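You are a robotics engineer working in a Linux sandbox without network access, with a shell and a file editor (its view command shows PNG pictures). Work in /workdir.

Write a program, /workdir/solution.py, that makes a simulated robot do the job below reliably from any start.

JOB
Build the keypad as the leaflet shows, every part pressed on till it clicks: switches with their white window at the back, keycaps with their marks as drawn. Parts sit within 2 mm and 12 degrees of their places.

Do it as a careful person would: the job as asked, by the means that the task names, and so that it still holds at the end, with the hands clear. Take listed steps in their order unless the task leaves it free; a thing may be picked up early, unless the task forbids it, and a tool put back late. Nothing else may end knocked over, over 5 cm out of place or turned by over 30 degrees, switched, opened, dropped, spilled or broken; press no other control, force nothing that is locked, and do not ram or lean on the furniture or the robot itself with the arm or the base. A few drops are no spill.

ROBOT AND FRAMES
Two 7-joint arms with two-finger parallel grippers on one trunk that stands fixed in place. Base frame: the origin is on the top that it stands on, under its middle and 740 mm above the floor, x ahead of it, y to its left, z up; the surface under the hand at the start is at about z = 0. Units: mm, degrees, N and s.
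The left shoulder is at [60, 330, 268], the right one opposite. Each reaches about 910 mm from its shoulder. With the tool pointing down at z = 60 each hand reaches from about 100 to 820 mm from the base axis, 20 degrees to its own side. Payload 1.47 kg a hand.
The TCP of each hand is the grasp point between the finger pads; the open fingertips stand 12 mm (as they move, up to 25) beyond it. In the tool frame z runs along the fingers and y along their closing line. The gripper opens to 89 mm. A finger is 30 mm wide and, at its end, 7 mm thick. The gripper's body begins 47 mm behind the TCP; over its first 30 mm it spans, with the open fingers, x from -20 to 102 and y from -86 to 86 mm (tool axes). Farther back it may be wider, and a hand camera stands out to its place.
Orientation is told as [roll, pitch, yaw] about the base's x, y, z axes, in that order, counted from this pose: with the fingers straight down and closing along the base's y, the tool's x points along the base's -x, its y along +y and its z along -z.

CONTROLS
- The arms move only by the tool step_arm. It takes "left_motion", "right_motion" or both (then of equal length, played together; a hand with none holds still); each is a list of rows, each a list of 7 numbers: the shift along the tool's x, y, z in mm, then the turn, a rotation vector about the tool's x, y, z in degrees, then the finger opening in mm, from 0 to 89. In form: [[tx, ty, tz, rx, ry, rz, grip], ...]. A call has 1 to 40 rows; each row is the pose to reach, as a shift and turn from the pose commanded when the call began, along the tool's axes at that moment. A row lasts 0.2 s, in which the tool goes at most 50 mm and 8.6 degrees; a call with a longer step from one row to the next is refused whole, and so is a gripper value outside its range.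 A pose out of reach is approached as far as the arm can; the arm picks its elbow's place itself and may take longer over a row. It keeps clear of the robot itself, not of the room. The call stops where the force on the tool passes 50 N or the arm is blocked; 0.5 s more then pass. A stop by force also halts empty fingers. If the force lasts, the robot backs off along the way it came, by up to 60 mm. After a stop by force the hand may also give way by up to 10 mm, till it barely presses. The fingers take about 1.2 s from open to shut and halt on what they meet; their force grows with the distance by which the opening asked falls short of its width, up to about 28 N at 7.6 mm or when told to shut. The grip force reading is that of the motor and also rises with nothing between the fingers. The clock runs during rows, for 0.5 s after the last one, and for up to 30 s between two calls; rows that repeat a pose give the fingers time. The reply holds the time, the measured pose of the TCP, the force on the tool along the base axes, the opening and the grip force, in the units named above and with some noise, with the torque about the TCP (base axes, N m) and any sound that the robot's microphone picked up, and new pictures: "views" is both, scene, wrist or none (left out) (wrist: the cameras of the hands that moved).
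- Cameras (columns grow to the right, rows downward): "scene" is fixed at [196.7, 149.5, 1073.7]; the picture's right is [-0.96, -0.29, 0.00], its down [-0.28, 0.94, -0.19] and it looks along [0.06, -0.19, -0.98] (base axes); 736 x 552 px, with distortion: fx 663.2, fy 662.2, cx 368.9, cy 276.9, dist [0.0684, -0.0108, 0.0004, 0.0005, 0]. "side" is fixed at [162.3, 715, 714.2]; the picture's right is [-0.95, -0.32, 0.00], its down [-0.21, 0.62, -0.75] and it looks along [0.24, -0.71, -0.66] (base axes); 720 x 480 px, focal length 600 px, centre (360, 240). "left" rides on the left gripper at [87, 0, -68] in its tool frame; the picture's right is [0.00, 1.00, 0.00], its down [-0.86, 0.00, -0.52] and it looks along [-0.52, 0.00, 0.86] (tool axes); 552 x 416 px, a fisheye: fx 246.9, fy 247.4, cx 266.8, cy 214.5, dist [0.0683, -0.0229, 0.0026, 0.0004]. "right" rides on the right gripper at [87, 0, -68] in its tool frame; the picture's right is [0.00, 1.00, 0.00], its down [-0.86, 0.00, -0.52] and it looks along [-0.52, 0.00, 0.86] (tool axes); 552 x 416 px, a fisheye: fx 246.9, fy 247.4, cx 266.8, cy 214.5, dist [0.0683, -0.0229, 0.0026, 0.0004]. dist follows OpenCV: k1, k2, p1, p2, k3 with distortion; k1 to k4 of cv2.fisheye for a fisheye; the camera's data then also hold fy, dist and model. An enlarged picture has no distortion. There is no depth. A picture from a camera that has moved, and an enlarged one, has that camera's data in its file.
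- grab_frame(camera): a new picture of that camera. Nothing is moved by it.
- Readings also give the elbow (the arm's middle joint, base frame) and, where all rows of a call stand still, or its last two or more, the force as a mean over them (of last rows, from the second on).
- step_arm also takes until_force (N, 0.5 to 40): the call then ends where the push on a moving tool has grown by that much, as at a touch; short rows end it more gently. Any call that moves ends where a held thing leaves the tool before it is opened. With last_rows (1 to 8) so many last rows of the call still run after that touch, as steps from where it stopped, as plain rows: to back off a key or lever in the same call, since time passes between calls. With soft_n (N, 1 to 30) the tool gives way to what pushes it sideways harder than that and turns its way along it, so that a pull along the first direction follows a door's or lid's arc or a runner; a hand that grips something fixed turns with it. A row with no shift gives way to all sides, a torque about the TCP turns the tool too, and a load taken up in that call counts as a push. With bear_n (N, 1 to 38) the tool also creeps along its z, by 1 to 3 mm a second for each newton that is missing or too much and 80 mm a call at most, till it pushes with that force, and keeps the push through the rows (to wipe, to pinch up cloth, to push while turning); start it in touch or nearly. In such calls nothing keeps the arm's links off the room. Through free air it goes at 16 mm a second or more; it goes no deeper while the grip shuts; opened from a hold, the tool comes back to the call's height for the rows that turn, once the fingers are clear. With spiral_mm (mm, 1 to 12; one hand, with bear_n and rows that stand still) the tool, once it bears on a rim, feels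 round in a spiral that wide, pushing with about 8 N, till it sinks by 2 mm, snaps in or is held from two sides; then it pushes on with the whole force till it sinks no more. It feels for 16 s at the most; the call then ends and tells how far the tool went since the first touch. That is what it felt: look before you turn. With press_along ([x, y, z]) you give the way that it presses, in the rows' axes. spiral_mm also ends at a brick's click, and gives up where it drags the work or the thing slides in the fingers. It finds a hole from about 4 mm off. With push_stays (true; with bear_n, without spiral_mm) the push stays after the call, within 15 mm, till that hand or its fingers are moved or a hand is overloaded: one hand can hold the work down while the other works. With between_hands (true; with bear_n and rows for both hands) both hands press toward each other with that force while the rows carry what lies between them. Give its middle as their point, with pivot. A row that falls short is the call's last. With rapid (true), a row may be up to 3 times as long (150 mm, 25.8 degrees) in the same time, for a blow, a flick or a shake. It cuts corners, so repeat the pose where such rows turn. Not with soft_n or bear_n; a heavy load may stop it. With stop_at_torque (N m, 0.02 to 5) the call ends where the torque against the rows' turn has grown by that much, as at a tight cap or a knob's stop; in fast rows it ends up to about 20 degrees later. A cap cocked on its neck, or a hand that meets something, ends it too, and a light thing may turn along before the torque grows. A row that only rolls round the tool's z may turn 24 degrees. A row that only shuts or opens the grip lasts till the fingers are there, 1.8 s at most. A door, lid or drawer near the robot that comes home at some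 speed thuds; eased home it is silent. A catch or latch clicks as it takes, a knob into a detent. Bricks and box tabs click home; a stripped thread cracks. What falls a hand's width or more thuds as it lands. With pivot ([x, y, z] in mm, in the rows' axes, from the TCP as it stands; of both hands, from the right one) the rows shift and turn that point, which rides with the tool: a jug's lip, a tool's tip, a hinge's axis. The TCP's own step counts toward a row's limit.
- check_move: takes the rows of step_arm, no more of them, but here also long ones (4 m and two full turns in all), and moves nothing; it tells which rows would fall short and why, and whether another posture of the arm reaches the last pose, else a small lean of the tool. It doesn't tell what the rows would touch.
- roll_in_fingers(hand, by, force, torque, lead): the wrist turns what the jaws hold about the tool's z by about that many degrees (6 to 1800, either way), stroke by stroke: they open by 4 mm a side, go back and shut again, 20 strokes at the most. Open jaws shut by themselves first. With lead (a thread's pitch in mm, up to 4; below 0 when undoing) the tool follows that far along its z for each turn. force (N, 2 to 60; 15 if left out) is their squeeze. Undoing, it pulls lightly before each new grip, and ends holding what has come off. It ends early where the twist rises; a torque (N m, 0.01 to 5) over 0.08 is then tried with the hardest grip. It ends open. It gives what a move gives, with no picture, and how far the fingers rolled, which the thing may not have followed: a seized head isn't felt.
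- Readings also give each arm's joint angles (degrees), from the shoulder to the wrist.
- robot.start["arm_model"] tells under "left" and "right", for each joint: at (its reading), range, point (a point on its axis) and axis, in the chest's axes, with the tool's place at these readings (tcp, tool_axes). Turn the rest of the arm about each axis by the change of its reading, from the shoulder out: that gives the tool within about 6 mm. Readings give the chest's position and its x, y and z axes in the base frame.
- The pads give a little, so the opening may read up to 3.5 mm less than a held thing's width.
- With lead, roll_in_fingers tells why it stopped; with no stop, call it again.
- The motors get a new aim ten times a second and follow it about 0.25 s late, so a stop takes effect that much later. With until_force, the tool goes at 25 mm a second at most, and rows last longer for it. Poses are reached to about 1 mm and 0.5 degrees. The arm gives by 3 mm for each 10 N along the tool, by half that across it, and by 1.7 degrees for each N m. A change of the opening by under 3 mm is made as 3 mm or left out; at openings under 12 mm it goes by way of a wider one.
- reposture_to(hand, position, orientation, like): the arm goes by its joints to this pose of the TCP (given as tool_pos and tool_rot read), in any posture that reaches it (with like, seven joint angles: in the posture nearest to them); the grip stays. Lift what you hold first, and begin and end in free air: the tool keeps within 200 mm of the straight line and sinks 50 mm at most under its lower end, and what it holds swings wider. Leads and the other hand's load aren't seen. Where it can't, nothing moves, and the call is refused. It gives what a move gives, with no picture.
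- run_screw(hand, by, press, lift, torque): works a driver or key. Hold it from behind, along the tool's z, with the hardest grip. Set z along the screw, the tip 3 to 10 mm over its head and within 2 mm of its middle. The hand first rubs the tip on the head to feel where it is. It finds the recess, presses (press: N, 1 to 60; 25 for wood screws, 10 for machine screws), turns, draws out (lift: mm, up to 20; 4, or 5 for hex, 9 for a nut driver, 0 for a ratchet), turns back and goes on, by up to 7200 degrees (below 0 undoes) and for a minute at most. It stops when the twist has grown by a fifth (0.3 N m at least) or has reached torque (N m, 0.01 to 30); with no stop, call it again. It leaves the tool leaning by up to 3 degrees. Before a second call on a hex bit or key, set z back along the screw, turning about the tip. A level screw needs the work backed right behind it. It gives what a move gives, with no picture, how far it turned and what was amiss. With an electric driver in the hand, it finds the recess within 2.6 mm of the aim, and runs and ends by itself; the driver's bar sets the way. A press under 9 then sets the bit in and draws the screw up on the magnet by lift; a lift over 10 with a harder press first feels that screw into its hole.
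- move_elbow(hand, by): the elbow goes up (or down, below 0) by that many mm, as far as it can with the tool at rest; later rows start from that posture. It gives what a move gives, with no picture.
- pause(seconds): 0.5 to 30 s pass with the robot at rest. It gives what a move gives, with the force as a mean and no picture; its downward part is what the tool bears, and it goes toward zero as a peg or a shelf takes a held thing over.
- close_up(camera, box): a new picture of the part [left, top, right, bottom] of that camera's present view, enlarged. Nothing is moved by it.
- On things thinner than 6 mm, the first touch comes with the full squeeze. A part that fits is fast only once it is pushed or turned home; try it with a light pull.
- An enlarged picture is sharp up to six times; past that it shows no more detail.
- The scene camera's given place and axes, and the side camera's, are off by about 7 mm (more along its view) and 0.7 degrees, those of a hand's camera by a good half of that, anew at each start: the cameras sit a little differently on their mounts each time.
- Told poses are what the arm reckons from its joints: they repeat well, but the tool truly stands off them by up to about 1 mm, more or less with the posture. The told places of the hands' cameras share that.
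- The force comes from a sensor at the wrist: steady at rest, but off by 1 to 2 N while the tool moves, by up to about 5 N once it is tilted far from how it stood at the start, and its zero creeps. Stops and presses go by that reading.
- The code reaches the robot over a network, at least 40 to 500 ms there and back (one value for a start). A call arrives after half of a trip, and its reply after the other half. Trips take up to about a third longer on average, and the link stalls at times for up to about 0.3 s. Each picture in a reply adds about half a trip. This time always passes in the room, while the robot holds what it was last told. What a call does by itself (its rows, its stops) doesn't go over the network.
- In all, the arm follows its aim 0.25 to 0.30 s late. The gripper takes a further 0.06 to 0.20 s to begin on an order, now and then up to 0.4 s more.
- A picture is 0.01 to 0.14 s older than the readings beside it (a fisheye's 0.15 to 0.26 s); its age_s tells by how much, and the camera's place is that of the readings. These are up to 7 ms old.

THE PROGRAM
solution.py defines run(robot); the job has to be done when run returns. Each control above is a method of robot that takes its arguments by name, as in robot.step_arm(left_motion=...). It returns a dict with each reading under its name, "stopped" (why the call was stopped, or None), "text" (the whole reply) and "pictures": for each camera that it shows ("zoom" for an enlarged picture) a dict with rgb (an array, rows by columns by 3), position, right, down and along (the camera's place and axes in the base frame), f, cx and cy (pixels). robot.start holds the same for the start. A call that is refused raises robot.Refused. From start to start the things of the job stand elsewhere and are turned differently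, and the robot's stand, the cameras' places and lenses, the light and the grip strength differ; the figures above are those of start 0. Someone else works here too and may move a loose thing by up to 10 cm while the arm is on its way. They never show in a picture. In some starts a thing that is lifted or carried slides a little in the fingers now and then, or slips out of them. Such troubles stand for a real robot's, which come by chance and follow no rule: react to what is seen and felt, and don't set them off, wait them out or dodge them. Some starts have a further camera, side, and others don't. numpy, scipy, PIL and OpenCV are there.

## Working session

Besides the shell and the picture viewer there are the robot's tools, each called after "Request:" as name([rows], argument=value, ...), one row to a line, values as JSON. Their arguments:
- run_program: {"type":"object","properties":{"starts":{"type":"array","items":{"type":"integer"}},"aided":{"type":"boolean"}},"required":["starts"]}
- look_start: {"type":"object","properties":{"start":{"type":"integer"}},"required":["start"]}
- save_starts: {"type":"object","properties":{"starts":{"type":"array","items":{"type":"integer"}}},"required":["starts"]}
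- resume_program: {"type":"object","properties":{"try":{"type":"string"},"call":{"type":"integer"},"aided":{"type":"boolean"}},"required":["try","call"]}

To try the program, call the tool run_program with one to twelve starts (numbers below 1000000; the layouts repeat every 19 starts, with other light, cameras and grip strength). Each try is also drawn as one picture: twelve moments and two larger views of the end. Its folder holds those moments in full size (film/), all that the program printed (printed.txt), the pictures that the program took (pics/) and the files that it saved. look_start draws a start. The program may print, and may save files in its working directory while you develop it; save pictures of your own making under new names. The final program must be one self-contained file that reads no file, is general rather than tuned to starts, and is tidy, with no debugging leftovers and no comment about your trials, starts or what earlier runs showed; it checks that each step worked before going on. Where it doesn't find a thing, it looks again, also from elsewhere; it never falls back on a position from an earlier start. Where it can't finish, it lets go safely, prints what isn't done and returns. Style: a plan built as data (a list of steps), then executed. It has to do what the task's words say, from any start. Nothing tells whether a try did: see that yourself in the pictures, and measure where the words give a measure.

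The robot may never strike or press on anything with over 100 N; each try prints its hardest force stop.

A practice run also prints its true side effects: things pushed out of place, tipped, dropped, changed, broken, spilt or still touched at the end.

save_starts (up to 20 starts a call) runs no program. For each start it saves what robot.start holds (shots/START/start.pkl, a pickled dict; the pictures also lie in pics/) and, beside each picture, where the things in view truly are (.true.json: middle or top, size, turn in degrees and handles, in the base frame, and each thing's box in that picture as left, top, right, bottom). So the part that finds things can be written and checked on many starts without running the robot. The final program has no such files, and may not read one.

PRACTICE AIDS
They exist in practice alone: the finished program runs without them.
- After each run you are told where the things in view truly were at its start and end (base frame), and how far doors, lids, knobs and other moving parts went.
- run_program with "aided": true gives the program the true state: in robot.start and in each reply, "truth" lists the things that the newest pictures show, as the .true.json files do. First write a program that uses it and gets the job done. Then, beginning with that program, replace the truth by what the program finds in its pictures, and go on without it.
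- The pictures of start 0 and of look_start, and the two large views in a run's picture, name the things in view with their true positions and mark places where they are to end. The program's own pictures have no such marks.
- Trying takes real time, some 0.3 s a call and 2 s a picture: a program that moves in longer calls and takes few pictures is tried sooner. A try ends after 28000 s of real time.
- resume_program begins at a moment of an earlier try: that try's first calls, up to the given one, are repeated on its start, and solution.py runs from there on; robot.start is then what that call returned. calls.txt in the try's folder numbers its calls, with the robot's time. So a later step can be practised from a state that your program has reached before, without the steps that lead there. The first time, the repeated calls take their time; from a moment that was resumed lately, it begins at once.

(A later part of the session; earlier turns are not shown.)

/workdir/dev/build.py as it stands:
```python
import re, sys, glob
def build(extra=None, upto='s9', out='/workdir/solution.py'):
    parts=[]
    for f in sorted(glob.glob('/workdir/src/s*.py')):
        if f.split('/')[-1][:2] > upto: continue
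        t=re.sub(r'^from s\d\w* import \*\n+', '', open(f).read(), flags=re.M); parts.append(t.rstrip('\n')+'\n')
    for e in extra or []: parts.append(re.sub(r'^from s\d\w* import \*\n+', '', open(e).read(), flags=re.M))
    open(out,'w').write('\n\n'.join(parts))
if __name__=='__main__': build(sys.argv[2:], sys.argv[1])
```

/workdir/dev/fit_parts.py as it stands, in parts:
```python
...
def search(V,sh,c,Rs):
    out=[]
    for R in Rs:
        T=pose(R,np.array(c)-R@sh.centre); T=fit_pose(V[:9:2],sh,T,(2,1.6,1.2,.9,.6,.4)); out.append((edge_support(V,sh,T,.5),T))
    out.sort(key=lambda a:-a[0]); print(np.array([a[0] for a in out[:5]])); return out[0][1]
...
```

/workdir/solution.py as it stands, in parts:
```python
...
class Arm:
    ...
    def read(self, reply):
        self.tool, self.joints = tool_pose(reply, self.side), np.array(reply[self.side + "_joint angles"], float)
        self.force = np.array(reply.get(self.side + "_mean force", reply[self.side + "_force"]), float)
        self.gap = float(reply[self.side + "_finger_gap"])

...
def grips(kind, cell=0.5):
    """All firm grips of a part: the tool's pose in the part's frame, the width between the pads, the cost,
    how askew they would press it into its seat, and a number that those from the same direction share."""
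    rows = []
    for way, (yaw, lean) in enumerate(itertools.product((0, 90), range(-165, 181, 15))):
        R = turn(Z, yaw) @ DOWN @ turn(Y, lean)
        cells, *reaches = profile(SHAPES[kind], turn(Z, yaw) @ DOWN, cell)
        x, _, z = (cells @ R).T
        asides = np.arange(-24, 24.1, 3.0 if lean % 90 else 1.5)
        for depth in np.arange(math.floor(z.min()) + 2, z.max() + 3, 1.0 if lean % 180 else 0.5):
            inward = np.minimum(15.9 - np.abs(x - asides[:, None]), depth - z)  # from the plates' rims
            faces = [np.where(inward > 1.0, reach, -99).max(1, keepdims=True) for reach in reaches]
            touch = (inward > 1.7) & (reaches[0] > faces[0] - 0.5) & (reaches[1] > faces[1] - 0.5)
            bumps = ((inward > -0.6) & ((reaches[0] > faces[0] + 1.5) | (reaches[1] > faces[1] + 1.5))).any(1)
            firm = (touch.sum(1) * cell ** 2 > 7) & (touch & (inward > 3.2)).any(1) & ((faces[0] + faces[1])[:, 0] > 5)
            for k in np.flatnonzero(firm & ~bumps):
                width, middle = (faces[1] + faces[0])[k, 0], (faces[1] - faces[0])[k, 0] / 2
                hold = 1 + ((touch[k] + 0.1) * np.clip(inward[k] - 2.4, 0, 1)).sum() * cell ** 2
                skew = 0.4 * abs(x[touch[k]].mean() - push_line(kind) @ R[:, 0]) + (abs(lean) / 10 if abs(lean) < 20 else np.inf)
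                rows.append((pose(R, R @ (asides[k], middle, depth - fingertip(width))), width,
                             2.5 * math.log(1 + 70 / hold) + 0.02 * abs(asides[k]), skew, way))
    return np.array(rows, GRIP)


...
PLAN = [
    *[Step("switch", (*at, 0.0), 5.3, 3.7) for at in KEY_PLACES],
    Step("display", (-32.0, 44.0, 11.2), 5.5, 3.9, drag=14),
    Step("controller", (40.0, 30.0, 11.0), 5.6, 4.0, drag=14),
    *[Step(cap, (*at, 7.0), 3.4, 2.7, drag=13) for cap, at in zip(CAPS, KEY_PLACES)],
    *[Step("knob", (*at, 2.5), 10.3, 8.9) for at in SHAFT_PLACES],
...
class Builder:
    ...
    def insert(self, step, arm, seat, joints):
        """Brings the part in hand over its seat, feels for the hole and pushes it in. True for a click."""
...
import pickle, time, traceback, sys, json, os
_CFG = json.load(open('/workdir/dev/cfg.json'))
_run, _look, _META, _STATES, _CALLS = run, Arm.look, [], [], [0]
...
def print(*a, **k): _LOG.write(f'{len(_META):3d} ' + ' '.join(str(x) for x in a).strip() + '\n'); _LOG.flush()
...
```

```bash
cd /workdir; cat src/s1_geometry.py src/s2_shape.py src/s3_models.py
```

```text
import copy
import functools
import itertools
import math
import re
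from dataclasses import dataclass

import cv2
import numpy as np
from scipy import ndimage, optimize
from scipy.spatial.transform import Rotation

# ----------------------------------------------------------------------------------------------
# Poses: 4 x 4 matrices, in mm
# ----------------------------------------------------------------------------------------------

X, Y, Z = np.eye(3)
DOWN = np.diag([-1.0, 1.0, -1.0])  # the tool's axes at roll, pitch and yaw 0
HALF_TURN = np.diag([-1.0, -1.0, 1.0, 1.0])  # about z


def unit(v):
    return v / (np.linalg.norm(v, axis=-1, keepdims=True) + 1e-12)


def turn(axis, degrees=1.0):
    """Rotation matrix of the rotation vector axis * degrees."""
    return cv2.Rodrigues(np.radians(degrees) * np.asarray(axis, float))[0]


def turns(axis, degrees):
    """Rotation matrices for many angles about one axis."""
    return Rotation.from_rotvec(np.outer(degrees, axis), degrees=True).as_matrix()


def frames(first, second):
    """Right-handed axes with x along the first direction and y toward the second."""
    third = unit(np.cross(first, second))
    return np.stack([unit(first), np.cross(third, unit(first)), third], -1)


def turn_of(R):
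    """Rotation vector of a matrix, in degrees."""
    return Rotation.from_matrix(R).as_rotvec(degrees=True)


def pose(R=np.eye(3), p=(0, 0, 0)):
    T = np.eye(4)
    T[:3, :3], T[:3, 3] = R, p
    return T


def flat_pose(x, y, z, yaw=0.0):
    return pose(turn(Z, yaw), (x, y, z))


def inv(T):
    return pose(T[:3, :3].T, -T[:3, :3].T @ T[:3, 3])


def apply(T, points):
    return np.asarray(points, float) @ T[:3, :3].T + T[:3, 3]


def shifted(T, by):
    return pose(T[:3, :3], T[:3, 3] + by)


def twisted(T, twist):
    """T shifted by twist[:3] and turned by twist[3:] degrees, along its own axes."""
    return T @ pose(turn(twist[3:]), twist[:3])


def twist_between(A, B):
    D = inv(A) @ B
    return np.r_[D[:3, 3], turn_of(D[:3, :3])]


def apart(A, B):
    """Distance and angle between two poses."""
    cos = (np.trace(A[:3, :3].T @ B[:3, :3]) - 1) / 2
    return np.linalg.norm(A[:3, 3] - B[:3, 3]), math.degrees(math.acos(np.clip(cos, -1, 1)))


def yaw_of(T):
    return math.degrees(math.atan2(T[1, 0], T[0, 0]))


def tilt_of(T):
    return math.degrees(math.acos(np.clip(T[2, 2], -1, 1)))
from s1_geometry import *

# ----------------------------------------------------------------------------------------------
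# Shapes: convex solids and flat prints on them
# ----------------------------------------------------------------------------------------------


def rect(w, d, z, r=0.0, at=(0, 0), steps=4):
    """Outline of a rectangle at height z, its corners rounded by r."""
    points = []
    for k, (sx, sy) in enumerate([(1, 1), (-1, 1), (-1, -1), (1, -1)]):
        for a in np.radians(90 * k + np.linspace(0, 90, steps if r else 1)):
            points.append([at[0] + sx * (w / 2 - r) + r * math.cos(a),
                           at[1] + sy * (d / 2 - r) + r * math.sin(a), z])
    return np.array(points)


def circle(r, z, at=(0, 0), n=16, phase=0.0):
    a = np.radians(phase + np.arange(n) * 360 / n)
    return np.c_[at[0] + r * np.cos(a), at[1] + r * np.sin(a), np.full(n, z)]


def outline(z, *points):
    return np.c_[np.array(points, float), np.full(len(points), z)]


def face_normal(polygon):
    centred = polygon - polygon.mean(0)
    return unit(np.cross(centred, np.roll(centred, -1, 0)).sum(0))


class Solid:
    """A convex body through a stack of outlines, from the bottom up."""

    def __init__(self, colour, *rings):
        self.colour, self.rings = colour, np.array(rings)
        n = self.rings.shape[1]
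        self.faces = [np.array([low[i], low[(i + 1) % n], high[(i + 1) % n], high[i]])
                      for low, high in zip(rings, rings[1:]) for i in range(n)]
        self.faces += [rings[0][::-1], rings[-1]]
        self.normals = np.array([face_normal(f) for f in self.faces])
        self.offsets = np.array([f[0] @ m for f, m in zip(self.faces, self.normals)])
        self.corners = self.rings.reshape(-1, 3)

    def edges(self):
        """Each edge's ends and the normals of the two faces that meet there."""
        k, n = self.rings.shape[:2]
        side = self.normals[:-2].reshape(k - 1, n, 3)
        for j, i in itertools.product(range(k), range(n)):
            below = side[j - 1, i] if j else self.normals[-2]
            above = side[j, i] if j < k - 1 else self.normals[-1]
            yield self.rings[j, i], self.rings[j, (i + 1) % n], below, above
            if j < k - 1:
                yield self.rings[j, i], self.rings[j + 1, i], side[j, i - 1], side[j, i]

    def crossing(self, points, rays, skin=0.0):
        """How far along each ray the body begins and ends; it begins after its end where the ray misses."""
        rate = rays @ self.normals.T
        rate[np.abs(rate) < 1e-9] = 1e-9
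        t = (self.offsets - skin - points @ self.normals.T) / rate
        return np.where(rate < 0, t, -np.inf).max(-1), np.where(rate > 0, t, np.inf).min(-1)


def block(colour, w, d, z0, z1, r=0.0, at=(0, 0)):
    return Solid(colour, rect(w, d, z0, r, at), rect(w, d, z1, r, at))


class Print:
    """A flat patch on a face; sign is +1 where it is lighter than the face and -1 where darker."""

    def __init__(self, colour, polygon, sign=0):
        self.colour, self.polygon, self.sign = colour, polygon, sign
        self.normal = face_normal(polygon)

    def edges(self):
        for a, b in zip(self.polygon, np.roll(self.polygon, -1, 0)):
            yield a, b, self.normal, self.normal


class Shape:
    """A thing's looks, sampled along its edges. Details are small solids that hide nothing."""

    def __init__(self, solids, prints=(), details=(), spacing=0.8):
        self.solids, self.prints, self.details = list(solids), list(prints), list(details)
        self.corners = np.vstack([s.corners for s in self.solids + self.details])
        self.centre = (self.corners.min(0) + self.corners.max(0)) / 2
        self.radius = np.linalg.norm(self.corners - self.centre, axis=1).max()
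        rows = []
        for item in self.solids + self.details + self.prints:
            printed = isinstance(item, Print)
            weight = min(1.0, 3 / len(self.details)) if item in self.details else 1.0
            for a, b, n1, n2 in item.edges():
                length = np.linalg.norm(b - a)
                count = max(1, round(length / spacing))
                crease = printed or n1 @ n2 < 0.8
                for t in (np.arange(count) + 0.5) / count:
                    rows.append(np.r_[a + t * (b - a), (b - a) / length, n1, n2, weight * length / count,
                                      crease, item.sign if printed else 0])
        rows = np.array(rows)
        self.points, self.along, self.normal1, self.normal2 = np.hsplit(rows[:, :12], 4)
        self.length, self.crease, self.sign = rows[:, 12], rows[:, 13] > 0, rows[:, 14]

    def spots(self):
        """Points strewn evenly over the surface, one to a square mm, with their normals and colours."""
        corners, normals, colours = [], [], []
        for solid in self.solids + self.details:
            for face, normal in zip(solid.faces, solid.normals):
                corners += [face[[0, k, k + 1]] for k in range(1, len(face) - 1)]
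                normals += [normal] * (len(face) - 2)
                colours += [solid.colour] * (len(face) - 2)
        a, b, c = np.moveaxis(corners, 1, 0)
        areas = np.cumsum(np.linalg.norm(np.cross(b - a, c - a), axis=1) / 2)
        count = np.arange(int(areas[-1]))
        which = np.searchsorted(areas, count)
        u, v = np.sqrt(count * 0.7548777 % 1)[:, None], (count * 0.5698403 % 1)[:, None]
        points = (1 - u) * a[which] + u * ((1 - v) * b[which] + v * c[which])
        normals, colours = np.array(normals)[which], np.array(colours, "U8")[which]
        for item in self.prints:
            inside = [cv2.pointPolygonTest(np.float32(item.polygon[:, :2]), p, False) > 0 for p in points[:, :2].tolist()]
            colours[inside & (np.abs(points[:, 2] - item.polygon[0, 2]) < 0.5) & (normals @ item.normal > 0.9)] = item.colour
        return points, normals, colours

    def spots_seen_from(self, eye, every=1):
        """Indices of the spots that show from there, and how squarely each faces it."""
        points, normals, _ = self.spots
        facing = (unit(eye - points) * normals).sum(1)
        index = np.flatnonzero(facing > 0.1)[::every]
        index = index[~self.hides(points[index], eye)]
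        return index, facing[index]

    def hides(self, points, eye):
        """Which points are hidden from the eye, all in the shape's own frame."""
        hidden = np.zeros(len(points), bool)
        rays = unit(eye - points)
        for solid in self.solids:
            begins, ends = solid.crossing(points, rays, 0.06)
            hidden |= ends > np.maximum(begins, 0)
        return hidden

    def edges_seen_from(self, eye):
        """Indices of the edge samples that show from there: outlines and sharp creases."""
        rays = unit(eye - self.points)
        front1, front2 = (rays * self.normal1).sum(1), (rays * self.normal2).sum(1)
        showing = ((front1 > 0) != (front2 > 0)) | (self.crease & (np.minimum(front1, front2) > 0.15))
        index = np.flatnonzero(showing & (np.abs((rays * self.along).sum(1)) < 0.95))
        return index[~self.hides(self.points[index], eye)]
from s2_shape import *

# ----------------------------------------------------------------------------------------------
# The kit. Each part's frame is level with the case's once it is fitted: x right, y back, z up.
# ----------------------------------------------------------------------------------------------

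MAT_TOP = 8.0
PLATE_TOP = MAT_TOP + 22.0
KEY_PLACES = [(-32 + 19.05 * column, y) for y in (2.0, -40.9) for column in (-1, 0, 1)]
SHAFT_PLACES = [(24.0, -34.0), (54.0, -34.0)]


def case_shape():
    solids = [block("steel", 149.3, 127.2, -20.1, 0, 5.9)]
    prints = [Print("black", rect(14.5, 14.5, 0, at=at), -1) for at in KEY_PLACES]
    prints += [Print("black", circle(2.4, 0.35, (68 * a, 57 * b), 12), -1) for a in (-1, 1) for b in (-1, 1)]
    for length, at in (33.0, (40, 22.38)), (33.0, (40, 37.62)), (12.7, (-32, 49)):
        solids.append(block("black", length, 4.75, 0, 8.65, at=at))
    for at in (-49, 39), (-15, 39):
        solids.append(Solid("white", circle(2, 0, at, 10), circle(2, 11.2, at, 10)))
    for at in SHAFT_PLACES:
        solids.append(Solid("steel", circle(3.03, 0, at), circle(3.03, 12.1, at), circle(2.17, 13.1, at)))
        solids.append(Solid("steel", circle(6, 0, at, 6, 30), circle(6, 2.3, at, 6, 30)))
    return Shape(solids, prints, spacing=1.5)


def switch_shape():
    solids = [Solid("pale", rect(11.6, 11.6, -5, 0.85), rect(13.6, 13.6, -3.5, 0.85), rect(13.6, 13.6, 0, 0.85)),
              block("black", 15.6, 15.6, 0, 1, 0.9),
              Solid("black", rect(14.64, 14.64, 1, 0.95), rect(13.8, 13.8, 6, 0.95), rect(12.8, 12.8, 6.6, 0.65)),
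              Solid("pale", circle(1.22, -8, n=12), circle(1.94, -7, n=12), circle(1.94, -5, n=12)),
              block("red", 4.05, 1.28, 6.6, 10.3), block("red", 1.28, 4.05, 6.6, 10.3)]
    prints = [Print("red", rect(6.9, 5.1, 6.8)), Print("white", rect(8.1, 2.5, 6.7, at=(0, 4.8)), 1)]
    pins = [block("gold", 1.27, 0.48, -8, -5, at=at) for at in ((3.8, -2.5), (-2.5, -5))]
    return Shape(solids, prints, pins)


def controller_shape():
    chip = circle(5, 1.6, (-3, 0), 4)
    solids = [block("purple", 32.8, 17.8, 0, 1.6), block("steel", 6.8, 8.6, 1.6, 4.5, 1, (14, 0)),
              Solid("black", chip, chip + Z), block("steel", 3.1, 5, 1.6, 2.55, at=(-12, 0))]
    solids += [block("black", 30.4, 2.52, -2.3, 0, at=(0, y)) for y in (-7.62, 7.62)]
    pins = [block("gold", 0.7, 0.7, -8, -2.3, at=((k - 5.5) * 2.54, y)) for y in (-7.62, 7.62) for k in range(12)]
    return Shape(solids, details=pins)


def display_shape():
    solids = [block("blue", 39.9, 15.9, 0, 1.6), block("black", 33.85, 10.8, 1.6, 5, at=(0, -2.5)),
              block("black", 10.1, 2.5, -2.35, 0, at=(0, 5.05))]
    pins = [block("gold", 0.72, 0.72, -8, -2.35, at=((k - 1.5) * 2.54, 5.05)) for k in range(4)]
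    return Shape(solids, details=pins)


def knob_shape():
    body = Solid("gold", *[circle(r, z, n=24) for r, z in ((10, 0), (10, 14.9), (9, 16))])
    return Shape([body], [Print("gold", circle(3.15, 0)[::-1])])


def cap_shape(colour, ink, marks):
    body = Solid(colour, rect(18.1, 18.1, 0, 0.9), rect(15.9, 15.9, 9.6, 1.8), rect(14.8, 14.8, 10, 2))
    socket = Print(colour, rect(5.4, 5.4, 0)[::-1])
    return Shape([body], [socket] + [Print(ink, mark + Z * 0.25, 1 if ink == "white" else -1) for mark in marks])


def power_mark():
    arc = np.radians(np.linspace(127, 413, 15))
    ring = [(r * math.cos(a), r * math.sin(a) - 0.3) for r, way in ((4.55, arc), (3.2, arc[::-1])) for a in way]
    return [outline(10, *ring), rect(1.4, 5.1, 10, at=(0, 2.45))]


CASE = case_shape()
MAT = Shape([block("mat", 300, 640, -MAT_TOP, 0, 12)], [Print("yellow", rect(17, 100, 0, at=(-138, 0)))], spacing=5)
HOLDER = Shape([block("white", 112, 144, -10, 0)], spacing=2,
               prints=[Print("black", rect(14.3, 14.3, 0, at=(x, y)), -1) for x in (-35, 35) for y in (-50, 0, 50)])
FOAM = Shape([block("black", 50, 144, -7, 0), block("black", 5, 30, 0, 2.5, at=(-4, -39.5))], spacing=2)
FIXTURES = {MAT: MAT_TOP, HOLDER: MAT_TOP + 10, FOAM: MAT_TOP + 7}  # with the heights of their tops
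SHAPES = {
    "switch": switch_shape(),
    "controller": controller_shape(),
    "display": display_shape(),
    "knob": knob_shape(),
    "red cap": cap_shape("red", "white", power_mark()),
    "white cap": cap_shape("white", "black", [outline(10, (0, 3.65), (-4.3, -3.4), (4.3, -3.4))]),
    "blue cap": cap_shape("blue", "white", [rect(7.8, 1.7, 10, at=(0, y)) for y in (-2.83, 0, 2.83)]),
    "yellow cap": cap_shape("yellow", "black", [outline(
        10, (-4.85, 0), (-0.25, -4.1), (-0.25, -1.5), (4.55, -1.5), (4.55, 1.5), (-0.25, 1.5), (-0.25, 4.1))]),
    "grey cap": cap_shape("grey", "white", [outline(10, (0, -3.65), (4.3, 3.4), (-4.3, 3.4))]),
    "green cap": cap_shape("green", "white", [outline(
        10, (-4.7, -0.8), (-1.5, -4), (-0.5, -4), (5, 2.9), (3.75, 3.9), (-1, -2.1), (-3.6, 0.35))]),
}


# A finger's pad, plate and back: width, corner radius, inner and outer face, distance from the tip.
FINGER = (29.0, 2.8, 0, 1.97, 1.38), (31.7, 4.3, 1.97, 6.85, 0), (16.8, 0, 6.85, 13.5, 12.3)


def fingertip(opening):
    """How far the fingertips stand beyond the TCP."""
    return np.interp(opening, [0, 12, 20, 30, 40, 60, 89], [24.5, 25.3, 25.4, 25.2, 24.2, 21.4, 12.4])


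def finger_solids(opening):
    """Pad, plate and back of each finger, in the tool frame."""
    tip, solids = fingertip(opening), []
    for side, (width, r, inner, outer, short) in itertools.product((-1, 1), FINGER):
        ring = rect(width, 60, 0, r, (0, tip - short - 30))[:, [0, 2, 1]]
        faces = sorted(side * (opening / 2 + np.array([inner, outer])), reverse=True)
        solids.append(Solid("black", *[ring + Y * y for y in faces]))
    return solids


def hand_shape(opening):
    """What of its own hand a camera sees. Only the fingers' ends count as edges."""
    knuckles = [block("black", 34, 45, -50, fingertip(opening) - 40, at=(0, s * (opening / 2 + 22))) for s in (-1, 1)]
    shape = Shape(finger_solids(opening), spacing=1.2)
    shape.length[shape.points[:, 2] < fingertip(opening) - 30] = 0
    shape.solids += knuckles + [block("white", 50, 108, -100, -46)]
    return shape
```

```bash
cd /workdir; cat src/s4_view.py src/s5_find.py
```

```text
from s2_shape import *

# ----------------------------------------------------------------------------------------------
# Pictures, and fitting a shape's edges to them
# ----------------------------------------------------------------------------------------------


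# Each colour as seen against the mat: the logs of red/green, blue/green and brightness, and its
# spread in saturation, hue and brightness.
COLOURS = {
    "mat": (0.0, -0.01, 0.0, 0.045, 0.025, 0.18), "table": (-0.37, 0.02, -0.42, 0.05, 0.045, 0.25),
    "cloth": (0.44, -0.49, -0.55, 0.15, 0.06, 0.35), "white": (-0.06, 0.13, 0.35, 0.07, 0.04, 0.27),
    "pale": (-0.03, 0.07, 0.0, 0.09, 0.04, 0.4), "steel": (-0.07, 0.18, 0.05, 0.08, 0.04, 0.4),
    "grey": (-0.05, 0.12, -0.28, 0.07, 0.035, 0.3), "black": (-0.03, 0.12, -0.95, 0.1, 0.05, 0.35),
    "red": (0.9, -0.01, -0.5, 0.24, 0.09, 0.35), "blue": (-0.44, 0.66, -0.3, 0.15, 0.06, 0.35),
    "green": (-0.8, -0.4, -0.53, 0.14, 0.1, 0.35), "yellow": (0.1, -1.2, -0.08, 0.27, 0.06, 0.35),
    "gold": (0.17, -0.62, -0.36, 0.18, 0.05, 0.4), "purple": (0.27, 0.72, -0.27, 0.26, 0.08, 0.3),
}
HUES = list(COLOURS)


def tones(image):
    image = image + 0.07
    return np.log(np.stack([image[..., 0] / image[..., 1], image[..., 2] / image[..., 1], image.mean(-1)], -1))


def likeness(image):
    """How like each of the colours a balanced picture's pixels are; the likeliest gets 1."""
    table = np.array(list(COLOURS.values()), np.float32)
    outward = unit(table[:, :2] - np.float32([-0.1, 0.27]))
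    u, v, w = np.moveaxis(tones(image)[..., None, :] - table[:, :3], -1, 0)
    far = (((u * outward[:, 0] + v * outward[:, 1]) / table[:, 3]) ** 2
           + ((v * outward[:, 0] - u * outward[:, 1]) / table[:, 4]) ** 2 + (w / table[:, 5]) ** 2)
    likely = (1 + far / 5) ** -4 / table[:, 3:].prod(1)
    return np.sqrt(likely / likely.max(-1, keepdims=True))


class View:
    """An enlarged picture of a hand's camera. The lens tells where that camera sits on the tool."""

    def __init__(self, picture, tool, lens, blockers=()):
        self.rgb, self.f = picture["rgb"], picture["f"]
        self.middle = np.array([picture["cx"], picture["cy"]]) - 0.5
        self.tool, self.lens = tool, lens
        self.blockers = list(blockers)  # (shape, pose) of what may stand in the way
        self.floor = 0.12 * np.percentile(self.rgb[::4, ::4], 90) + 4
        self.blurred = {}

    @property
    def camera(self):
        return self.tool @ self.lens.mount

    def pixels(self, points):
        q = apply(inv(self.camera), points)
        return q[..., :2] / np.maximum(q[..., 2:], 1.0) * self.f + self.middle

    def rays(self, pixels):
        flat = (np.asarray(pixels, float) - self.middle) / self.f
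        return np.concatenate([flat, np.ones_like(flat[..., :1])], -1) @ self.camera[:3, :3].T

    def on_level(self, pixels, z):
        """Where the rays through these pixels meet the level z."""
        rays, eye = self.rays(pixels), self.camera[:3, 3]
        return eye + rays * ((z - eye[2]) / np.minimum(rays[..., 2:], -1e-3))

    def inside(self, pixels, margin=0):
        size = np.array(self.rgb.shape[1::-1]) - 1
        return ((pixels >= margin) & (pixels <= size - margin)).all(-1)

    def clear(self, points):
        """Which of these points no blocker hides."""
        free = np.ones(len(points), bool)
        for shape, T in self.blockers:
            back = inv(T)
            free &= ~shape.hides(apply(back, points), apply(back, self.camera[:3, 3]))
        return free

    def light(self):
        """The colour that the mat has, or would have, in this picture."""
        u, v, w = tones(self.smoothed(1.5)[0][::6, ::6] / self.lens.mat_colour).reshape(-1, 3).T
        levels = np.r_[w[(np.hypot(u, v) < 0.06) & (w > -0.7)], w[np.hypot(u + 0.38, v - 0.02) < 0.1] + 0.42]
        return np.float32(self.lens.mat_colour * (math.exp(np.median(levels)) if len(levels) > 300 else 1.0))

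    def smoothed(self, blur):
        """The picture blurred by about that many pixels."""
        blur = round(max(1.0, blur) * 2) / 2
        if blur not in self.blurred:
            self.blurred[blur] = cv2.GaussianBlur(self.rgb.astype(np.float32), (0, 0), blur)
        return self.blurred[blur], blur


def sample(image, pixels):
    pixels = pixels.astype(np.float32)
    return cv2.remap(image, pixels[..., 0], pixels[..., 1], cv2.INTER_LINEAR, borderMode=cv2.BORDER_REPLICATE)


def edges_showing(view, shape, T):
    index = shape.edges_seen_from(apply(inv(T), view.camera[:3, 3]))
    index = index[view.inside(view.pixels(apply(T, shape.points[index])), 6)]
    return index[view.clear(apply(T, shape.points[index]))]


def match_edges(view, shape, T, index, reach):
    """Looks for an edge of the picture within about reach mm of each edge sample.

    Gives, in the camera's frame, the normal of the plane through each edge found, its strength
    from 0 to 1 and how far off the sample it lies (mm)."""
    if not len(index):
        return np.zeros((0, 3)), np.zeros(0), np.zeros(0)
    local = inv(view.camera) @ T
    q, along = apply(local, shape.points[index]), shape.along[index] @ local[:3, :3].T
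    flat = q[:, :2] / q[:, 2:]
    tangent = unit(along[:, :2] - flat * along[:, 2:])
    normal = np.c_[tangent[:, 1], -tangent[:, 0]]
    scale = view.f / np.median(q[:, 2])
    image, blur = view.smoothed(max(0.12, reach / 5) * scale)
    step = 0.7 * blur
    count = math.ceil(max(2.2 * reach * scale / step, 2)) + 2
    offsets = np.arange(-count, count + 1) * step
    line = (flat * view.f + view.middle)[:, None] + offsets[:, None] * normal[:, None]
    aside = 1.5 * blur * tangent[:, None]
    profile = (sample(image, line - aside) + sample(image, line) + sample(image, line + aside)) / 3
    change = profile[:, 2:] - profile[:, :-2]
    slope = np.sqrt((change ** 2).mean(2))
    slope[change.sum(2) * shape.sign[index, None] < 0] = 0
    left, mid, right = slope[:, :-2], slope[:, 1:-1], slope[:, 2:]
    contrast = mid / (profile[:, 2:-2].mean(2) + view.floor)
    strength = np.where((mid >= left) & (mid > right), contrast ** 2 / (contrast ** 2 + 0.035 ** 2), 0)
    offsets = offsets[2:-2]
    best = (strength * contrast ** 0.3 * np.exp(-0.5 * (offsets / (reach * scale)) ** 2)).argmax(1)
    pick = np.arange(len(index)), best
    bend = np.minimum(left[pick] - 2 * mid[pick] + right[pick], -1e-9)
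    found = offsets[best] + step * np.clip(0.5 * (left[pick] - right[pick]) / bend, -0.5, 0.5)
    planes = unit(np.c_[normal, -(flat * normal).sum(1) - found / view.f])
    return planes, strength[pick], (planes * q).sum(1)


def edge_equations(view, shape, T, index, reach):
    """Weighted misfits of the edges, and how they change with a twist of the thing and of the camera."""
    planes, strength, off = match_edges(view, shape, T, index, reach)
    weight = np.sqrt(strength * shape.length[index]) / (1 + (off / (0.8 * reach)) ** 2)
    local = inv(view.camera) @ T
    points, own = shape.points[index], planes @ local[:3, :3]
    by_thing = np.c_[own, np.radians(np.cross(points, own))]
    by_camera = -np.c_[planes, np.radians(np.cross(apply(local, points), planes))]
    return weight * off, weight[:, None] * by_thing, weight[:, None] * by_camera


def fit_pose(views, shape, T, reaches=(1.2, 0.9, 0.6, 0.4, 0.3, 0.2, 0.2), prior=None, spread=None):
    """Moves the shape until its edges lie on those of the views.

    With a prior, each of the six coordinates is also drawn toward it, as firmly as spread says."""
    for k, reach in enumerate(reaches):
        if k % 3 == 0:
            showing = [edges_showing(view, shape, T) for view in views]
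        normal, pull = np.diag([0.5, 0.5, 0.5, 0.01, 0.01, 0.01]), np.zeros(6)
        for view, index in zip(views, showing):
            off, by_thing, _ = edge_equations(view, shape, T, index, reach)
            normal, pull = normal + by_thing.T @ by_thing, pull - by_thing.T @ off
        if prior is not None:
            firmness = (0.4 / np.asarray(spread, float)) ** 2
            normal, pull = normal + np.diag(firmness), pull + firmness * twist_between(T, prior)
        T = twisted(T, np.linalg.solve(normal, pull))
    return T


def edge_support(views, shape, T, reach=0.3):
    """The share of the shape's visible edge length that the views bear out."""
    found = expected = 0.0
    for view in views:
        index = edges_showing(view, shape, T)
        _, strength, off = match_edges(view, shape, T, index, reach)
        found += (shape.length[index] * strength * np.exp(-0.5 * (off / reach) ** 2)).sum()
        expected += shape.length[index].sum()
    return found / (expected + 10)
from s3_models import *
from s4_view import *

# ----------------------------------------------------------------------------------------------
# Finding large flat things
# ----------------------------------------------------------------------------------------------


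class Chart:
    """A grid over the bench; its rows run along x and its columns along y."""

    def __init__(self, x, y, cell):
        self.corner, self.cell = np.array([x[0], y[0]], float), cell
        self.xy = np.stack(np.meshgrid(np.arange(*x, cell), np.arange(*y, cell), indexing="ij"), -1)

    def picture(self, view, z):
        """The view laid flat on the level z, and where it shows that level."""
        points = np.dstack([self.xy, np.full(self.xy.shape[:2], z)])
        pixels = view.pixels(points)
        showing = view.inside(pixels, 2)
        few = points[::4, ::4]
        hidden = ~view.clear(few.reshape(-1, 3)).reshape(few.shape[:2])
        hidden = ndimage.binary_dilation(hidden, np.ones((3, 3)), 2).repeat(4, 0).repeat(4, 1)
        scale = view.f / abs(view.camera[2, 3] - z)
        image = sample(view.smoothed(0.4 * self.cell * scale)[0], pixels)
        return image, showing & ~hidden[:showing.shape[0], :showing.shape[1]]


def edge_field(image, floor, keen=0.06):
    """Each pixel's edge strength from 0 to 1, times the cosine and sine of twice its gradient's direction."""
    across, down = cv2.Sobel(image, cv2.CV_32F, 1, 0) / 8, cv2.Sobel(image, cv2.CV_32F, 0, 1) / 8
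    power = (across ** 2 + down ** 2).mean(2)
    field = np.dstack([(across ** 2 - down ** 2).mean(2), 2 * (across * down).mean(2)])
    return field / (power + (keen * (image.mean(2) + floor)) ** 2)[..., None]


def search_level(views, shape, z, chart, yaws=range(0, 360, 4)):
    """The level pose at height z in which the shape's top outlines best lie on the views' edges."""
    total, count = 0.0, 0.3
    for view in views:
        image, showing = chart.picture(view, z)
        showing = ndimage.binary_erosion(showing, iterations=2)[..., None]
        total, count = total + edge_field(image, view.floor) * showing, count + showing
    field = cv2.GaussianBlur(np.float32(total / count), (0, 0), 0.8)
    index = shape.edges_seen_from(Z * 1e4)
    index = index[np.abs(shape.points[index, 2]) < 10]
    half = math.ceil(np.linalg.norm(shape.points[index, :2], axis=1).max() / chart.cell) + 1
    field, best = np.pad(field, ((half, half), (half, half), (0, 0))), (-np.inf, None)
    for yaw in yaws:
        points, along = shape.points[index] @ turn(Z, yaw).T, shape.along[index] @ turn(Z, yaw).T
        twice = 2 * np.arctan2(along[:, 1], -along[:, 0])
        stencil = np.zeros((2 * half + 1, 2 * half + 1, 2), np.float32)
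        np.add.at(stencil, tuple(np.rint(points[:, :2] / chart.cell + half).astype(int).T),
                  np.c_[np.cos(twice), np.sin(twice)] * shape.length[index, None])
        scores = cv2.matchTemplate(field, stencil, cv2.TM_CCORR)
        if scores.max() > best[0]:
            best = scores.max(), flat_pose(*chart.xy.reshape(-1, 2)[scores.argmax()], z, yaw)
    return best[1]


WIDE = (4.0, 3.0, 2.5, 2.0, 1.5, 1.0, 0.8, 0.6, 0.5, 0.4, 0.3)  # reaches for fitting from a rough pose


def chart_round(T, half, cell):
    return Chart(*[(v - half, v + half) for v in T[:2, 3]], cell)


def best_fit(views, shape, starts, reaches, spread):
    """The best supported of the fits from several starting poses, and its support."""
    fits = [fit_pose(views, shape, T, reaches, T, spread) for T in starts]
    supports = [edge_support(views, shape, T, 0.4) for T in fits]
    return fits[int(np.argmax(supports))], max(supports)


def calibrate(lens, finger_view, views, case):
    """Puts the lens where the open fingers and all these views of the case agree.

    Gives the case's pose and the misfit left, in mm."""
    tool, (hand, _) = finger_view.tool, finger_view.blockers[0]
    starts = [tool @ pose(p=p) for p in itertools.product((-6, 0, 6), repeat=3)]
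    T, _ = best_fit([finger_view], hand, starts, WIDE[:7], (9, 9, 9, 0.1, 0.1, 0.1))
    T, support = best_fit([finger_view], hand, [T], WIDE[5:], (9, 9, 9, 0.2, 0.2, 0.5))
    if support < 0.5:
        return case, math.inf
    tips = np.array([(12, y, 8) for y in (-48, 48)])
    tips_seen = apply(inv(finger_view.camera) @ T, tips)
    lens.mount[:3, 3] += (tips - apply(lens.mount, tips_seen)).mean(0)
    marks, seen = np.vstack([rect(140, 120, 0), rect(40, 40, 60)]), []
    for view in views:
        T = search_level([view], CASE, PLATE_TOP, chart_round(case, 125, 1.5), yaw_of(case) + np.arange(-6, 7, 2))
        T = fit_pose([view], CASE, T, WIDE[2:7], T, (9, 9, 1, 0.05, 0.05, 3))
        T = fit_pose([view], CASE, T, WIDE[6:])
        if edge_support([view], CASE, T, 0.5) > 0.6:
            seen.append((view.tool, apply(inv(view.camera) @ T, marks)))
    if len(seen) < 3:
        return case, math.inf

    def misfits(twists):
        mount, wanted = twisted(lens.mount, twists[:6]), apply(twisted(case, twists[6:]), marks)
        return np.r_[np.ravel([apply(tool @ mount, points) - wanted for tool, points in seen]),
                     8 * (apply(mount, tips_seen) - tips).ravel()]

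    result = optimize.least_squares(misfits, np.zeros(12), loss="soft_l1", f_scale=0.5)
    lens.mount = twisted(lens.mount, result.x[:6])
    return twisted(case, result.x[6:]), float(np.sqrt(np.mean(result.fun ** 2)))


def mat_colour(views, case):
    """The colour of the mat round the case, as a camera shows it."""
    ring, seen = apply(case, rect(185, 165, MAT_TOP - PLATE_TOP, 70, steps=12)), []
    for view in views:
        pixels = view.pixels(ring)
        seen += list(sample(view.smoothed(2)[0], pixels[None])[0][view.inside(pixels, 3) & view.clear(ring)] + 1)
    seen = np.array(seen)
    return np.median(seen / seen[:, 1:2], 0) * np.median(seen[:, 1])


# ----------------------------------------------------------------------------------------------
# Recognising a small part, however it lies
# ----------------------------------------------------------------------------------------------

CELL, SLACK, STAGE = 1.25, 8, 30  # mm to a pixel of the search; pixels searched and kept each way
FINE = (1.2, 0.9, 0.7, 0.5, 0.3, 0.2)  # reaches for fitting a part
KEY_COLOUR = {"switch": "black", "controller": "purple", "display": "blue", "knob": "gold",
              **{kind: kind.split()[0] for kind in SHAPES if kind.endswith("cap")}}


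def sphere(count):
    """Directions spread evenly, the first straight up."""
    z, angle = np.linspace(1, -1, count), np.arange(count) * math.pi * (3 - math.sqrt(5))
    return np.c_[np.sqrt(1 - z ** 2) * np.cos(angle), np.sqrt(1 - z ** 2) * np.sin(angle), z]


SIDES = sphere(160)
ATTITUDES = (turns(Z, np.arange(0, 360, 15.0))[:, None]
             @ np.swapaxes(frames(sphere(240), X + 0.01 * Y), 1, 2)[:, [1, 2, 0]]).reshape(-1, 3, 3)


def spread_over(index, weights, count):
    """So many of the indices, each as often as its weight says."""
    total = np.cumsum(weights)
    return index[np.searchsorted(total, (np.arange(count) + 0.5) / count * total[-1])]


@functools.lru_cache(maxsize=None)
def aspects(kind):
    """For each of SIDES: edge points and their directions, surface spots and their colours, and the area seen."""
    shape, rows = SHAPES[kind], []
    for side in SIDES:
        edges = shape.edges_seen_from(side * 1e4)
        edges = spread_over(edges, shape.length[edges], 48)
        spots, facing = shape.spots_seen_from(side * 1e4, 3)
        spots = spread_over(spots, facing, 40)
        rows.append((shape.points[edges] - shape.centre, shape.along[edges], shape.spots[0][spots] - shape.centre,
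                     [HUES.index(colour) for colour in shape.spots[2][spots]], facing.sum()))
    return [np.array(column) for column in zip(*rows)]


class Stage:
    """What a view shows round a point, seen squarely: maps of 8 edge directions and of all colours."""

    def __init__(self, view, point):
        self.axes = frames(view.camera[:3, 3] - point, view.camera[:3, 0])
        grid = np.moveaxis(np.mgrid[-2 * STAGE:2 * STAGE + 1, -2 * STAGE:2 * STAGE + 1], 0, -1) * CELL / 2
        pixels = view.pixels(point + grid @ self.axes[:, 1:].T)
        image = sample(view.smoothed(0.3 * np.linalg.norm(pixels[1, 0] - pixels[0, 0]) / CELL * 2)[0], pixels)
        field, twice = edge_field(image, view.floor, 0.035), np.arange(8) * math.pi / 4
        edges = np.maximum(field @ np.float32([np.cos(twice), np.sin(twice)]), 0) ** 2
        edges = cv2.GaussianBlur(cv2.dilate(edges, np.ones((3, 3))), (0, 0), 1.2)
        self.colours = likeness(image / view.light)
        self.near = np.linalg.norm(grid, axis=-1) < 18
        maps = np.dstack([edges, cv2.blur(self.colours, (3, 3))]) * view.inside(pixels)[..., None]
        self.maps = np.moveaxis(np.uint8(255 * maps[::2, ::2]), -1, 0)

    def area_of(self, colour):
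        return (self.colours[self.near, HUES.index(colour)] > 0.6).sum() * (CELL / 2) ** 2

    def scores(self, kind, attitudes):
        """For each attitude, how well the part fits at each shift across the view."""
        edges, along, spots, colours, area = aspects(kind)
        own = np.swapaxes(attitudes, 1, 2) @ self.axes
        side, flat = (own[:, :, 0] @ SIDES.T).argmax(1), own[:, :, 1:]
        tangent = along[side] @ flat
        direction = np.rint(np.arctan2(tangent[..., 1], -tangent[..., 0]) * -8 / math.pi).astype(int) % 8
        windows = np.lib.stride_tricks.sliding_window_view(self.maps, (2 * SLACK + 1,) * 2, (1, 2))
        means = []
        for points, layers in (edges[side], -direction % 8), (spots[side], 8 + colours[side]):
            at = np.clip(np.rint(points @ flat / CELL).astype(int) + STAGE - SLACK, 0, 2 * (STAGE - SLACK))
            total = np.zeros((len(attitudes), 2 * SLACK + 1, 2 * SLACK + 1), np.uint16)
            for k in range(points.shape[1]):
                total += windows[layers[:, k], at[:, k, 0], at[:, k, 1]]
            means.append(total / np.float32(255 * points.shape[1]))
        return means[0] + (means[1] - 0.3) * np.float32(area[side] / area.max())[:, None, None] ** 0.5


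def likely_kinds(stages, kinds):
    """Those of the kinds whose main colour shows."""
    return [kind for kind in kinds if np.mean([stage.area_of(KEY_COLOUR[kind]) for stage in stages]) > 45]


def rough_poses(stages, point, kind, count):
    """The best few poses of a part near that point, with their scores."""
    scores = [stage.scores(kind, ATTITUDES) for stage in stages]
    good = np.argsort(-sum(s.max((1, 2)) for s in scores))[:500]
    shifts = np.mgrid[-7:8, -7:8, -7:8].reshape(3, -1).T * 1.4
    total = 0.0
    for stage, score in zip(stages, scores):
        at = np.rint(shifts @ stage.axes[:, 1:] / CELL).astype(int) + SLACK
        total = total + np.pad(score[good], ((0, 0), (1, 1), (1, 1)))[(slice(None), *np.clip(at + 1, 0, 2 * SLACK + 2).T)]
    found, shape = [], SHAPES[kind]
    for k in np.argsort(-total.max(1)):
        R = ATTITUDES[good[k]]
        T = pose(R, point + shifts[total[k].argmax()] - R @ shape.centre)
        if all(min(apart(T @ S, other)[1] for S in symmetries(kind)) > 22 for _, other in found):
            found.append((total[k].max() / len(stages), T))
            if len(found) == count:
                break
    return found


def symmetries(kind):
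    """Turns that leave a part's body as it is, though not its marks."""
    step = {"knob": 15, "controller": 180, "display": 180}.get(kind, 90)
    return [pose(turn(Z, angle)) for angle in range(0, 360, step)]


def colour_support(views, shape, T):
    """How much of the shape's visible surface has the colour that it should have."""
    found = expected = 0.0
    for view in views:
        index, facing = shape.spots_seen_from(apply(inv(T), view.camera[:3, 3]))
        points = apply(T, shape.spots[0][index])
        facing = facing * view.inside(view.pixels(points)) * view.clear(points)
        like = likeness(sample(view.smoothed(1.5)[0], view.pixels(points)[None])[0] / view.light)
        found += facing @ like[np.arange(len(index)), [HUES.index(colour) for colour in shape.spots[2][index]]]
        expected += facing.sum()
    return found / (expected + 5)


def merit(views, kind, T):
    return 0.7 * edge_support(views, SHAPES[kind], T) + 0.3 * colour_support(views, SHAPES[kind], T)


def polished(views, kind, T, rounds=2):
    """The best fit near that pose, also trying from a little way off, with its merit."""
    shape = SHAPES[kind]
    middle = pose(p=shape.centre)
    best = max(((merit(views, kind, T), T) for T in (T, fit_pose(views, shape, T, FINE))), key=lambda fit: fit[0])
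    for _ in range(rounds):
        before, T = best
        for nudge in np.vstack([np.diag([2, 2, 2, 9, 9, 6]), -np.diag([2, 2, 2, 9, 9, 6])]):
            tried = fit_pose(views, shape, twisted(T @ middle, nudge) @ inv(middle), FINE)
            if apart(tried, best[1])[0] + apart(tried, best[1])[1] / 5 > 0.4:
                best = max(best, (merit(views, kind, tried), tried), key=lambda fit: fit[0])
        if best[0] < before + 0.01:
            break
    return best


def right_way_round(views, kind, T):
    """Of the poses that the body allows, the one in which the marks fit best, and by how much."""
    others = [pose(turn(X, 180), 2 * SHAPES[kind].centre)] if kind == "knob" else symmetries(kind)[1:]
    choices = [fit_pose(views, SHAPES[kind], T @ S, FINE[3:]) for S in [pose(), *others]]
    merits = np.array([merit(views, kind, T) + 0.02 * T[2, 2] for T in choices])
    return choices[merits.argmax()], np.diff(np.sort(merits))[-1]


def turned_to_marks(views, part, T):
    """T, turned if these views show the part's marks more surely than it was known; and the sureness then."""
    other, sureness = right_way_round(views, part.kind, T)
    if sureness < max(part.sureness, 0.015) or part.kind == "knob":
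        return T, part.sureness
    return min((T @ S for S in symmetries(part.kind)), key=lambda choice: apart(choice, other)[1]), sureness


def reconciled(views, shape, T):
    """The views, each shifted by the little that the arm's reckoning is off, so that all show the shape at T."""
    views = [copy.copy(view) for view in views]
    for view in views:
        alone = fit_pose([view], shape, T, FINE, T, (1, 1, 1, 0.05, 0.05, 0.05))
        view.tool = shifted(view.tool, T[:3, 3] - alone[:3, 3])
    return views


def recognise(views, point, kinds=tuple(SHAPES)):
    """Which part lies at about that point, and how: its merit, kind and pose, and how sure its marks make that."""
    best = 0.0, None, None, 0.0
    for _ in range(2):
        stages = [Stage(view, point) for view in views]
        rough = [(score, kind, T) for kind in likely_kinds(stages, kinds) for score, T in rough_poses(stages, point, kind, 6)]
        rough = sorted(rough, key=lambda fit: -fit[0])[:9]
        fits = [(kind, fit_pose(views, SHAPES[kind], T, (1.5, 1.2, 0.9, 0.7, 0.5, 0.3))) for _, kind, T in rough]
        fits = [(kind, right_way_round(views, kind, T)[0])
                for kind, T in sorted(fits, key=lambda fit: -merit(views, *fit))[:3]]
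        if not fits:
            break
        kind, T = max(fits, key=lambda fit: merit(views, *fit))
        T = polished(views, kind, T)[1]
        agreeing = reconciled(views, SHAPES[kind], T)
        T, sureness = right_way_round(agreeing, kind, polished(agreeing, kind, T, 1)[1])
        best = max(best, (merit(agreeing, kind, T), kind, T, sureness), key=lambda fit: fit[0])
        point, before = apply(T, SHAPES[kind].centre), point
        if np.abs(point - before).max() < 7:
            break
    return best
```

```bash
cd /workdir; cp -r src bak/src_ctx6; cat > dev/final.py <<'EOF'
import re, sys, ast, subprocess
sys.path.insert(0,'/workdir/dev')
from build import build
out = sys.argv[1] if len(sys.argv) > 1 else '/workdir/solution.py'
build(out='/tmp/final_raw.py')
t = ''.join(l for l in open('/tmp/final_raw.py') if not l.rstrip().endswith('# dev'))
t = re.sub(r'\n{4,}', '\n\n\n', t)
t = open('/workdir/src/head.txt').read() + t
ast.parse(t)
open(out, 'w').write(t)
print(len(t.splitlines()), 'lines; long:', [(k + 1, len(l)) for k, l in enumerate(t.splitlines()) if len(l) > 120])
print([l for l in t.splitlines() if re.search(r'\blog\(', l) and 'np.log' not in l and 'math.log' not in l])
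EOF
cat > src/head.txt <<'EOF'
"""Builds the keypad of the leaflet with two arms.

The hands' cameras survey the bench and are calibrated on the case. Each part is recognised by fitting a model of
its edges and colours to several views, however it lies. PLAN lists the parts and their places in the leaflet's
order. For each step a part is picked up, turned over between the hands or set down and taken anew if need be,
measured in the fingers, felt into its seat and pressed on till it clicks; a picture then checks that it is home.
After any trouble the bench is surveyed again before the step is retried.
"""
EOF
python dev/final.py /tmp/fin.py; python -m pyflakes /tmp/fin.py 2>&1 | head; ls runs | tail -8; grep -n "left out\|Trouble" runs/026_start6/log.txt | head -30
```

```text
2119 lines; long: [(218, 122), (219, 125), (747, 122), (828, 126), (894, 130), (905, 121), (915, 121), (1182, 124), (1368, 134), (1458, 128), (1481, 129), (1516, 121), (1584, 121), (1652, 122), (1741, 123), (1746, 128), (1860, 123), (1869, 125), (2044, 131), (2061, 122), (2072, 123)]
[]
python3.13: No module named pyflakes
024_start8
025_start8
026_start16
026_start2
026_start26
026_start31
026_start5
026_start6
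79: 87 Trouble: the switch slipped out of the right hand.
82: 98 A view is left out: the left arm finds no clear way to [-10. 162. 104.].
172:150 Trouble: no switch is seen.
175:161 A view is left out: the left arm finds no clear way to [-10. 164. 104.].
184:176 Trouble: no switch is seen.
187:187 A view is left out: the left arm finds no clear way to [-10. 165. 104.].
198:208 Trouble: no switch is seen.
201:219 A view is left out: the left arm finds no clear way to [-10. 165. 104.].
214:246 Trouble: no switch is seen.
217:257 A view is left out: the left arm finds no clear way to [-10. 162. 104.].
229:281 Trouble: no switch is seen.
232:292 A view is left out: the left arm finds no clear way to [-10. 164. 104.].
243:313 Trouble: no switch is seen.
246:324 A view is left out: the left arm finds no clear way to [-10. 164. 104.].
255:339 Trouble: no switch is seen.
258:350 A view is left out: the left arm finds no clear way to [-10. 165. 104.].
267:365 Trouble: no switch is seen.
```

```bash
cd /workdir; sed -n 60,100p runs/026_start6/log.txt | cut -c1-260; ls runs/026_start6 runs/026_start6/film; cat runs/026_start6/printed.txt | head -20
```

```text
 82 press 1.3 1.86 [ 0.11  0.31 -0.  ]
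 82 press 1.4 5.23 [-0.45  1.27  0.  ]
 82 press 1.5 7.87 [-1.16  2.47  0.  ]
 82 press 1.5 8.57 [-0.12  1.45 -0.  ]
 82 press 1.7 10.84 [-0.59  2.38 -0.  ]
 82 press 2.6 11.9 [-0.79  2.94 -0.  ]
 82 pressed True 2.6 [-0.74  2.96 11.9 ]
 82 height -0.56 [-0.25  0.28] 1
 84 case 1 [ 0.06  0.31 -0.45 -0.03 -0.15 -0.02] 29.5 0.79
 84 seated [-0.16  0.03  0.67 -0.02 -1.1  -0.24] 0.82
 84 ==== step switch (-12.95, 2.0, 0.0)
 84 STATE 5 pick_one call 309 t [513.8]
 84 pick right switch [235.05 215.06  18.99] 0.2 7.19 14.3 [6.   0.   2.03] [ 0.  0. -1.]
 86 refit 0.8 0.78 [-1.26 -0.71 -1.12  0.17  1.07  0.06]
 86 arrived [ 0.19  0.07 -0.17 -0.17  0.07 -0.16] [ 0.2  0.  -0.1]
 86 shut [ 0.19  0.07 -0.17 -0.17  0.07 -0.16] 13.9 14.3 [ 0.14 -0.08  0.06]
 87 held 13.9 [-0.16  0.13 -0.39] [-0.21  0.62 -0.03] 0.79 [0.79, 0.78, 0.63]
 87 STATE 6 insert call 324 t [537.4]
 87 REPLY right 541 ['heard: thud', 'stopped (right hand): the held thing left the tool; the commanded pose is now the measured one']
 87 Trouble: the switch slipped out of the right hand.
 87 STATE 7 take_stock call 325 t [540.8]
 97 room -586.5 604.5 483.0 3 [(np.float64(0.95), 435.0, 339.0), (np.float64(0.93), 236.0, -286.0), (np.float64(0.92), 382.0, -315.0), (np.float64(0.92), 357.0, 123.0), (np.float64(0.91), 442.0, 122.0), (np.float64(0.89), 334.0, -165.0), (np.float64(0.8), 291.
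 98 A view is left out: the left arm finds no clear way to [-10. 162. 104.].
 98 inspect 1 [ 90.  163.5   5. ] None 0.0 0.0
101 inspect 3 [297. -96.  13.] grey cap 0.73 0.0 [286.55 -91.11  11.39] 6.48 139.13
104 inspect 3 [354.  18.  13.] grey cap 0.55 0.0 [346.69   4.5   11.81] 134.15 94.0
107 inspect 3 [354.  18.  13.] grey cap 0.61 0.0 [356.74   7.3    5.08] 68.49 46.75
110 comb [262.1  61.    8. ] [(np.float64(0.37), 'switch', array([267., -28.,  29.])), (np.float64(0.32), 'switch', array([281., 127.,  15.])), (np.float64(0.3), 'switch', array([214., -10.,  29.])), (np.float64(0.3), 'switch', array([352., 120.,  10.]))]
113 comb [277.08 -18.46  28.79] [(np.float64(0.32), 'switch', array([266., -28.,  29.])), (np.float64(0.32), 'switch', array([294.,  31.,  31.])), (np.float64(0.31), 'switch', array([ 293., -105.,   43.])), (np.float64(0.31), 'switch', array([298., -55.,  29.]
116 comb [309.74   9.49  28.79] [(np.float64(0.36), 'switch', array([286., -70.,  28.])), (np.float64(0.35), 'switch', array([266., -27.,  29.])), (np.float64(0.33), 'switch', array([259., -45.,  33.])), (np.float64(0.32), 'switch', array([245., -61.,  31.]))]
119 comb [270.15 214.7   18.  ] [(np.float64(0.36), 'switch', array([304., 164.,  15.])), (np.float64(0.36), 'switch', array([185., 270.,  18.])), (np.float64(0.35), 'switch', array([305., 166.,  19.])), (np.float64(0.34), 'switch', array([234., 265.,  20.]))]
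122 comb [395.31 214.84  15.  ] [(np.float64(0.38), 'switch', array([395., 263.,  14.])), (np.float64(0.36), 'switch', array([359., 220.,  16.])), (np.float64(0.36), 'switch', array([395., 261.,  14.])), (np.float64(0.36), 'switch', array([396., 246.,  16.]))]
122 ==== step switch (-12.95, 2.0, 0.0)
122 STATE 8 pick_one call 438 t [837.4]
122 pick right switch [288.22 130.11  16.62] 0.05 8.05 14.55 [8.17 0.   4.29] [ 0.26  0.   -0.97]
124 refit 0.81 0.79 [-0.13  1.47 -0.5   0.3   0.17 -0.1 ]
124 arrived [ 0.26 -0.48  0.17  0.    0.28 -0.24] [-0.5  0.2  0.4]
124 shut [ 0.06 -0.25  0.12 -0.03  0.28 -0.14] 14.8 14.55 [-0.32  0.39  0.58]
125 held 14.5 [ 0.09  0.16 -0.21] [0.05 0.46 0.03] 0.75 [0.75, 0.75, 0.75]
125 STATE 9 insert call 454 t [890.7]
126 case 1 [-0.89  0.5  -0.21  0.03 -0.02  0.1 ] 28.59 0.77
runs/026_start6:
calls.txt
film
film.png
log.txt
meta.pkl
pics
printed.txt
solution.py
states.pkl

runs/026_start6/film:
00_0s.png
01_86s.png
02_150s.png
03_293s.png
04_449s.png
05_777s.png
06_967s.png
07_1358s.png
08_1710s.png
09_2428s.png
10_2861s.png
11_3216s.png
 87 Trouble: the switch slipped out of the right hand.
150 Trouble: no switch is seen.
176 Trouble: no switch is seen.
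208 Trouble: no switch is seen.
365 Not done: the switch at -13, -41 mm from the case's middle.
```

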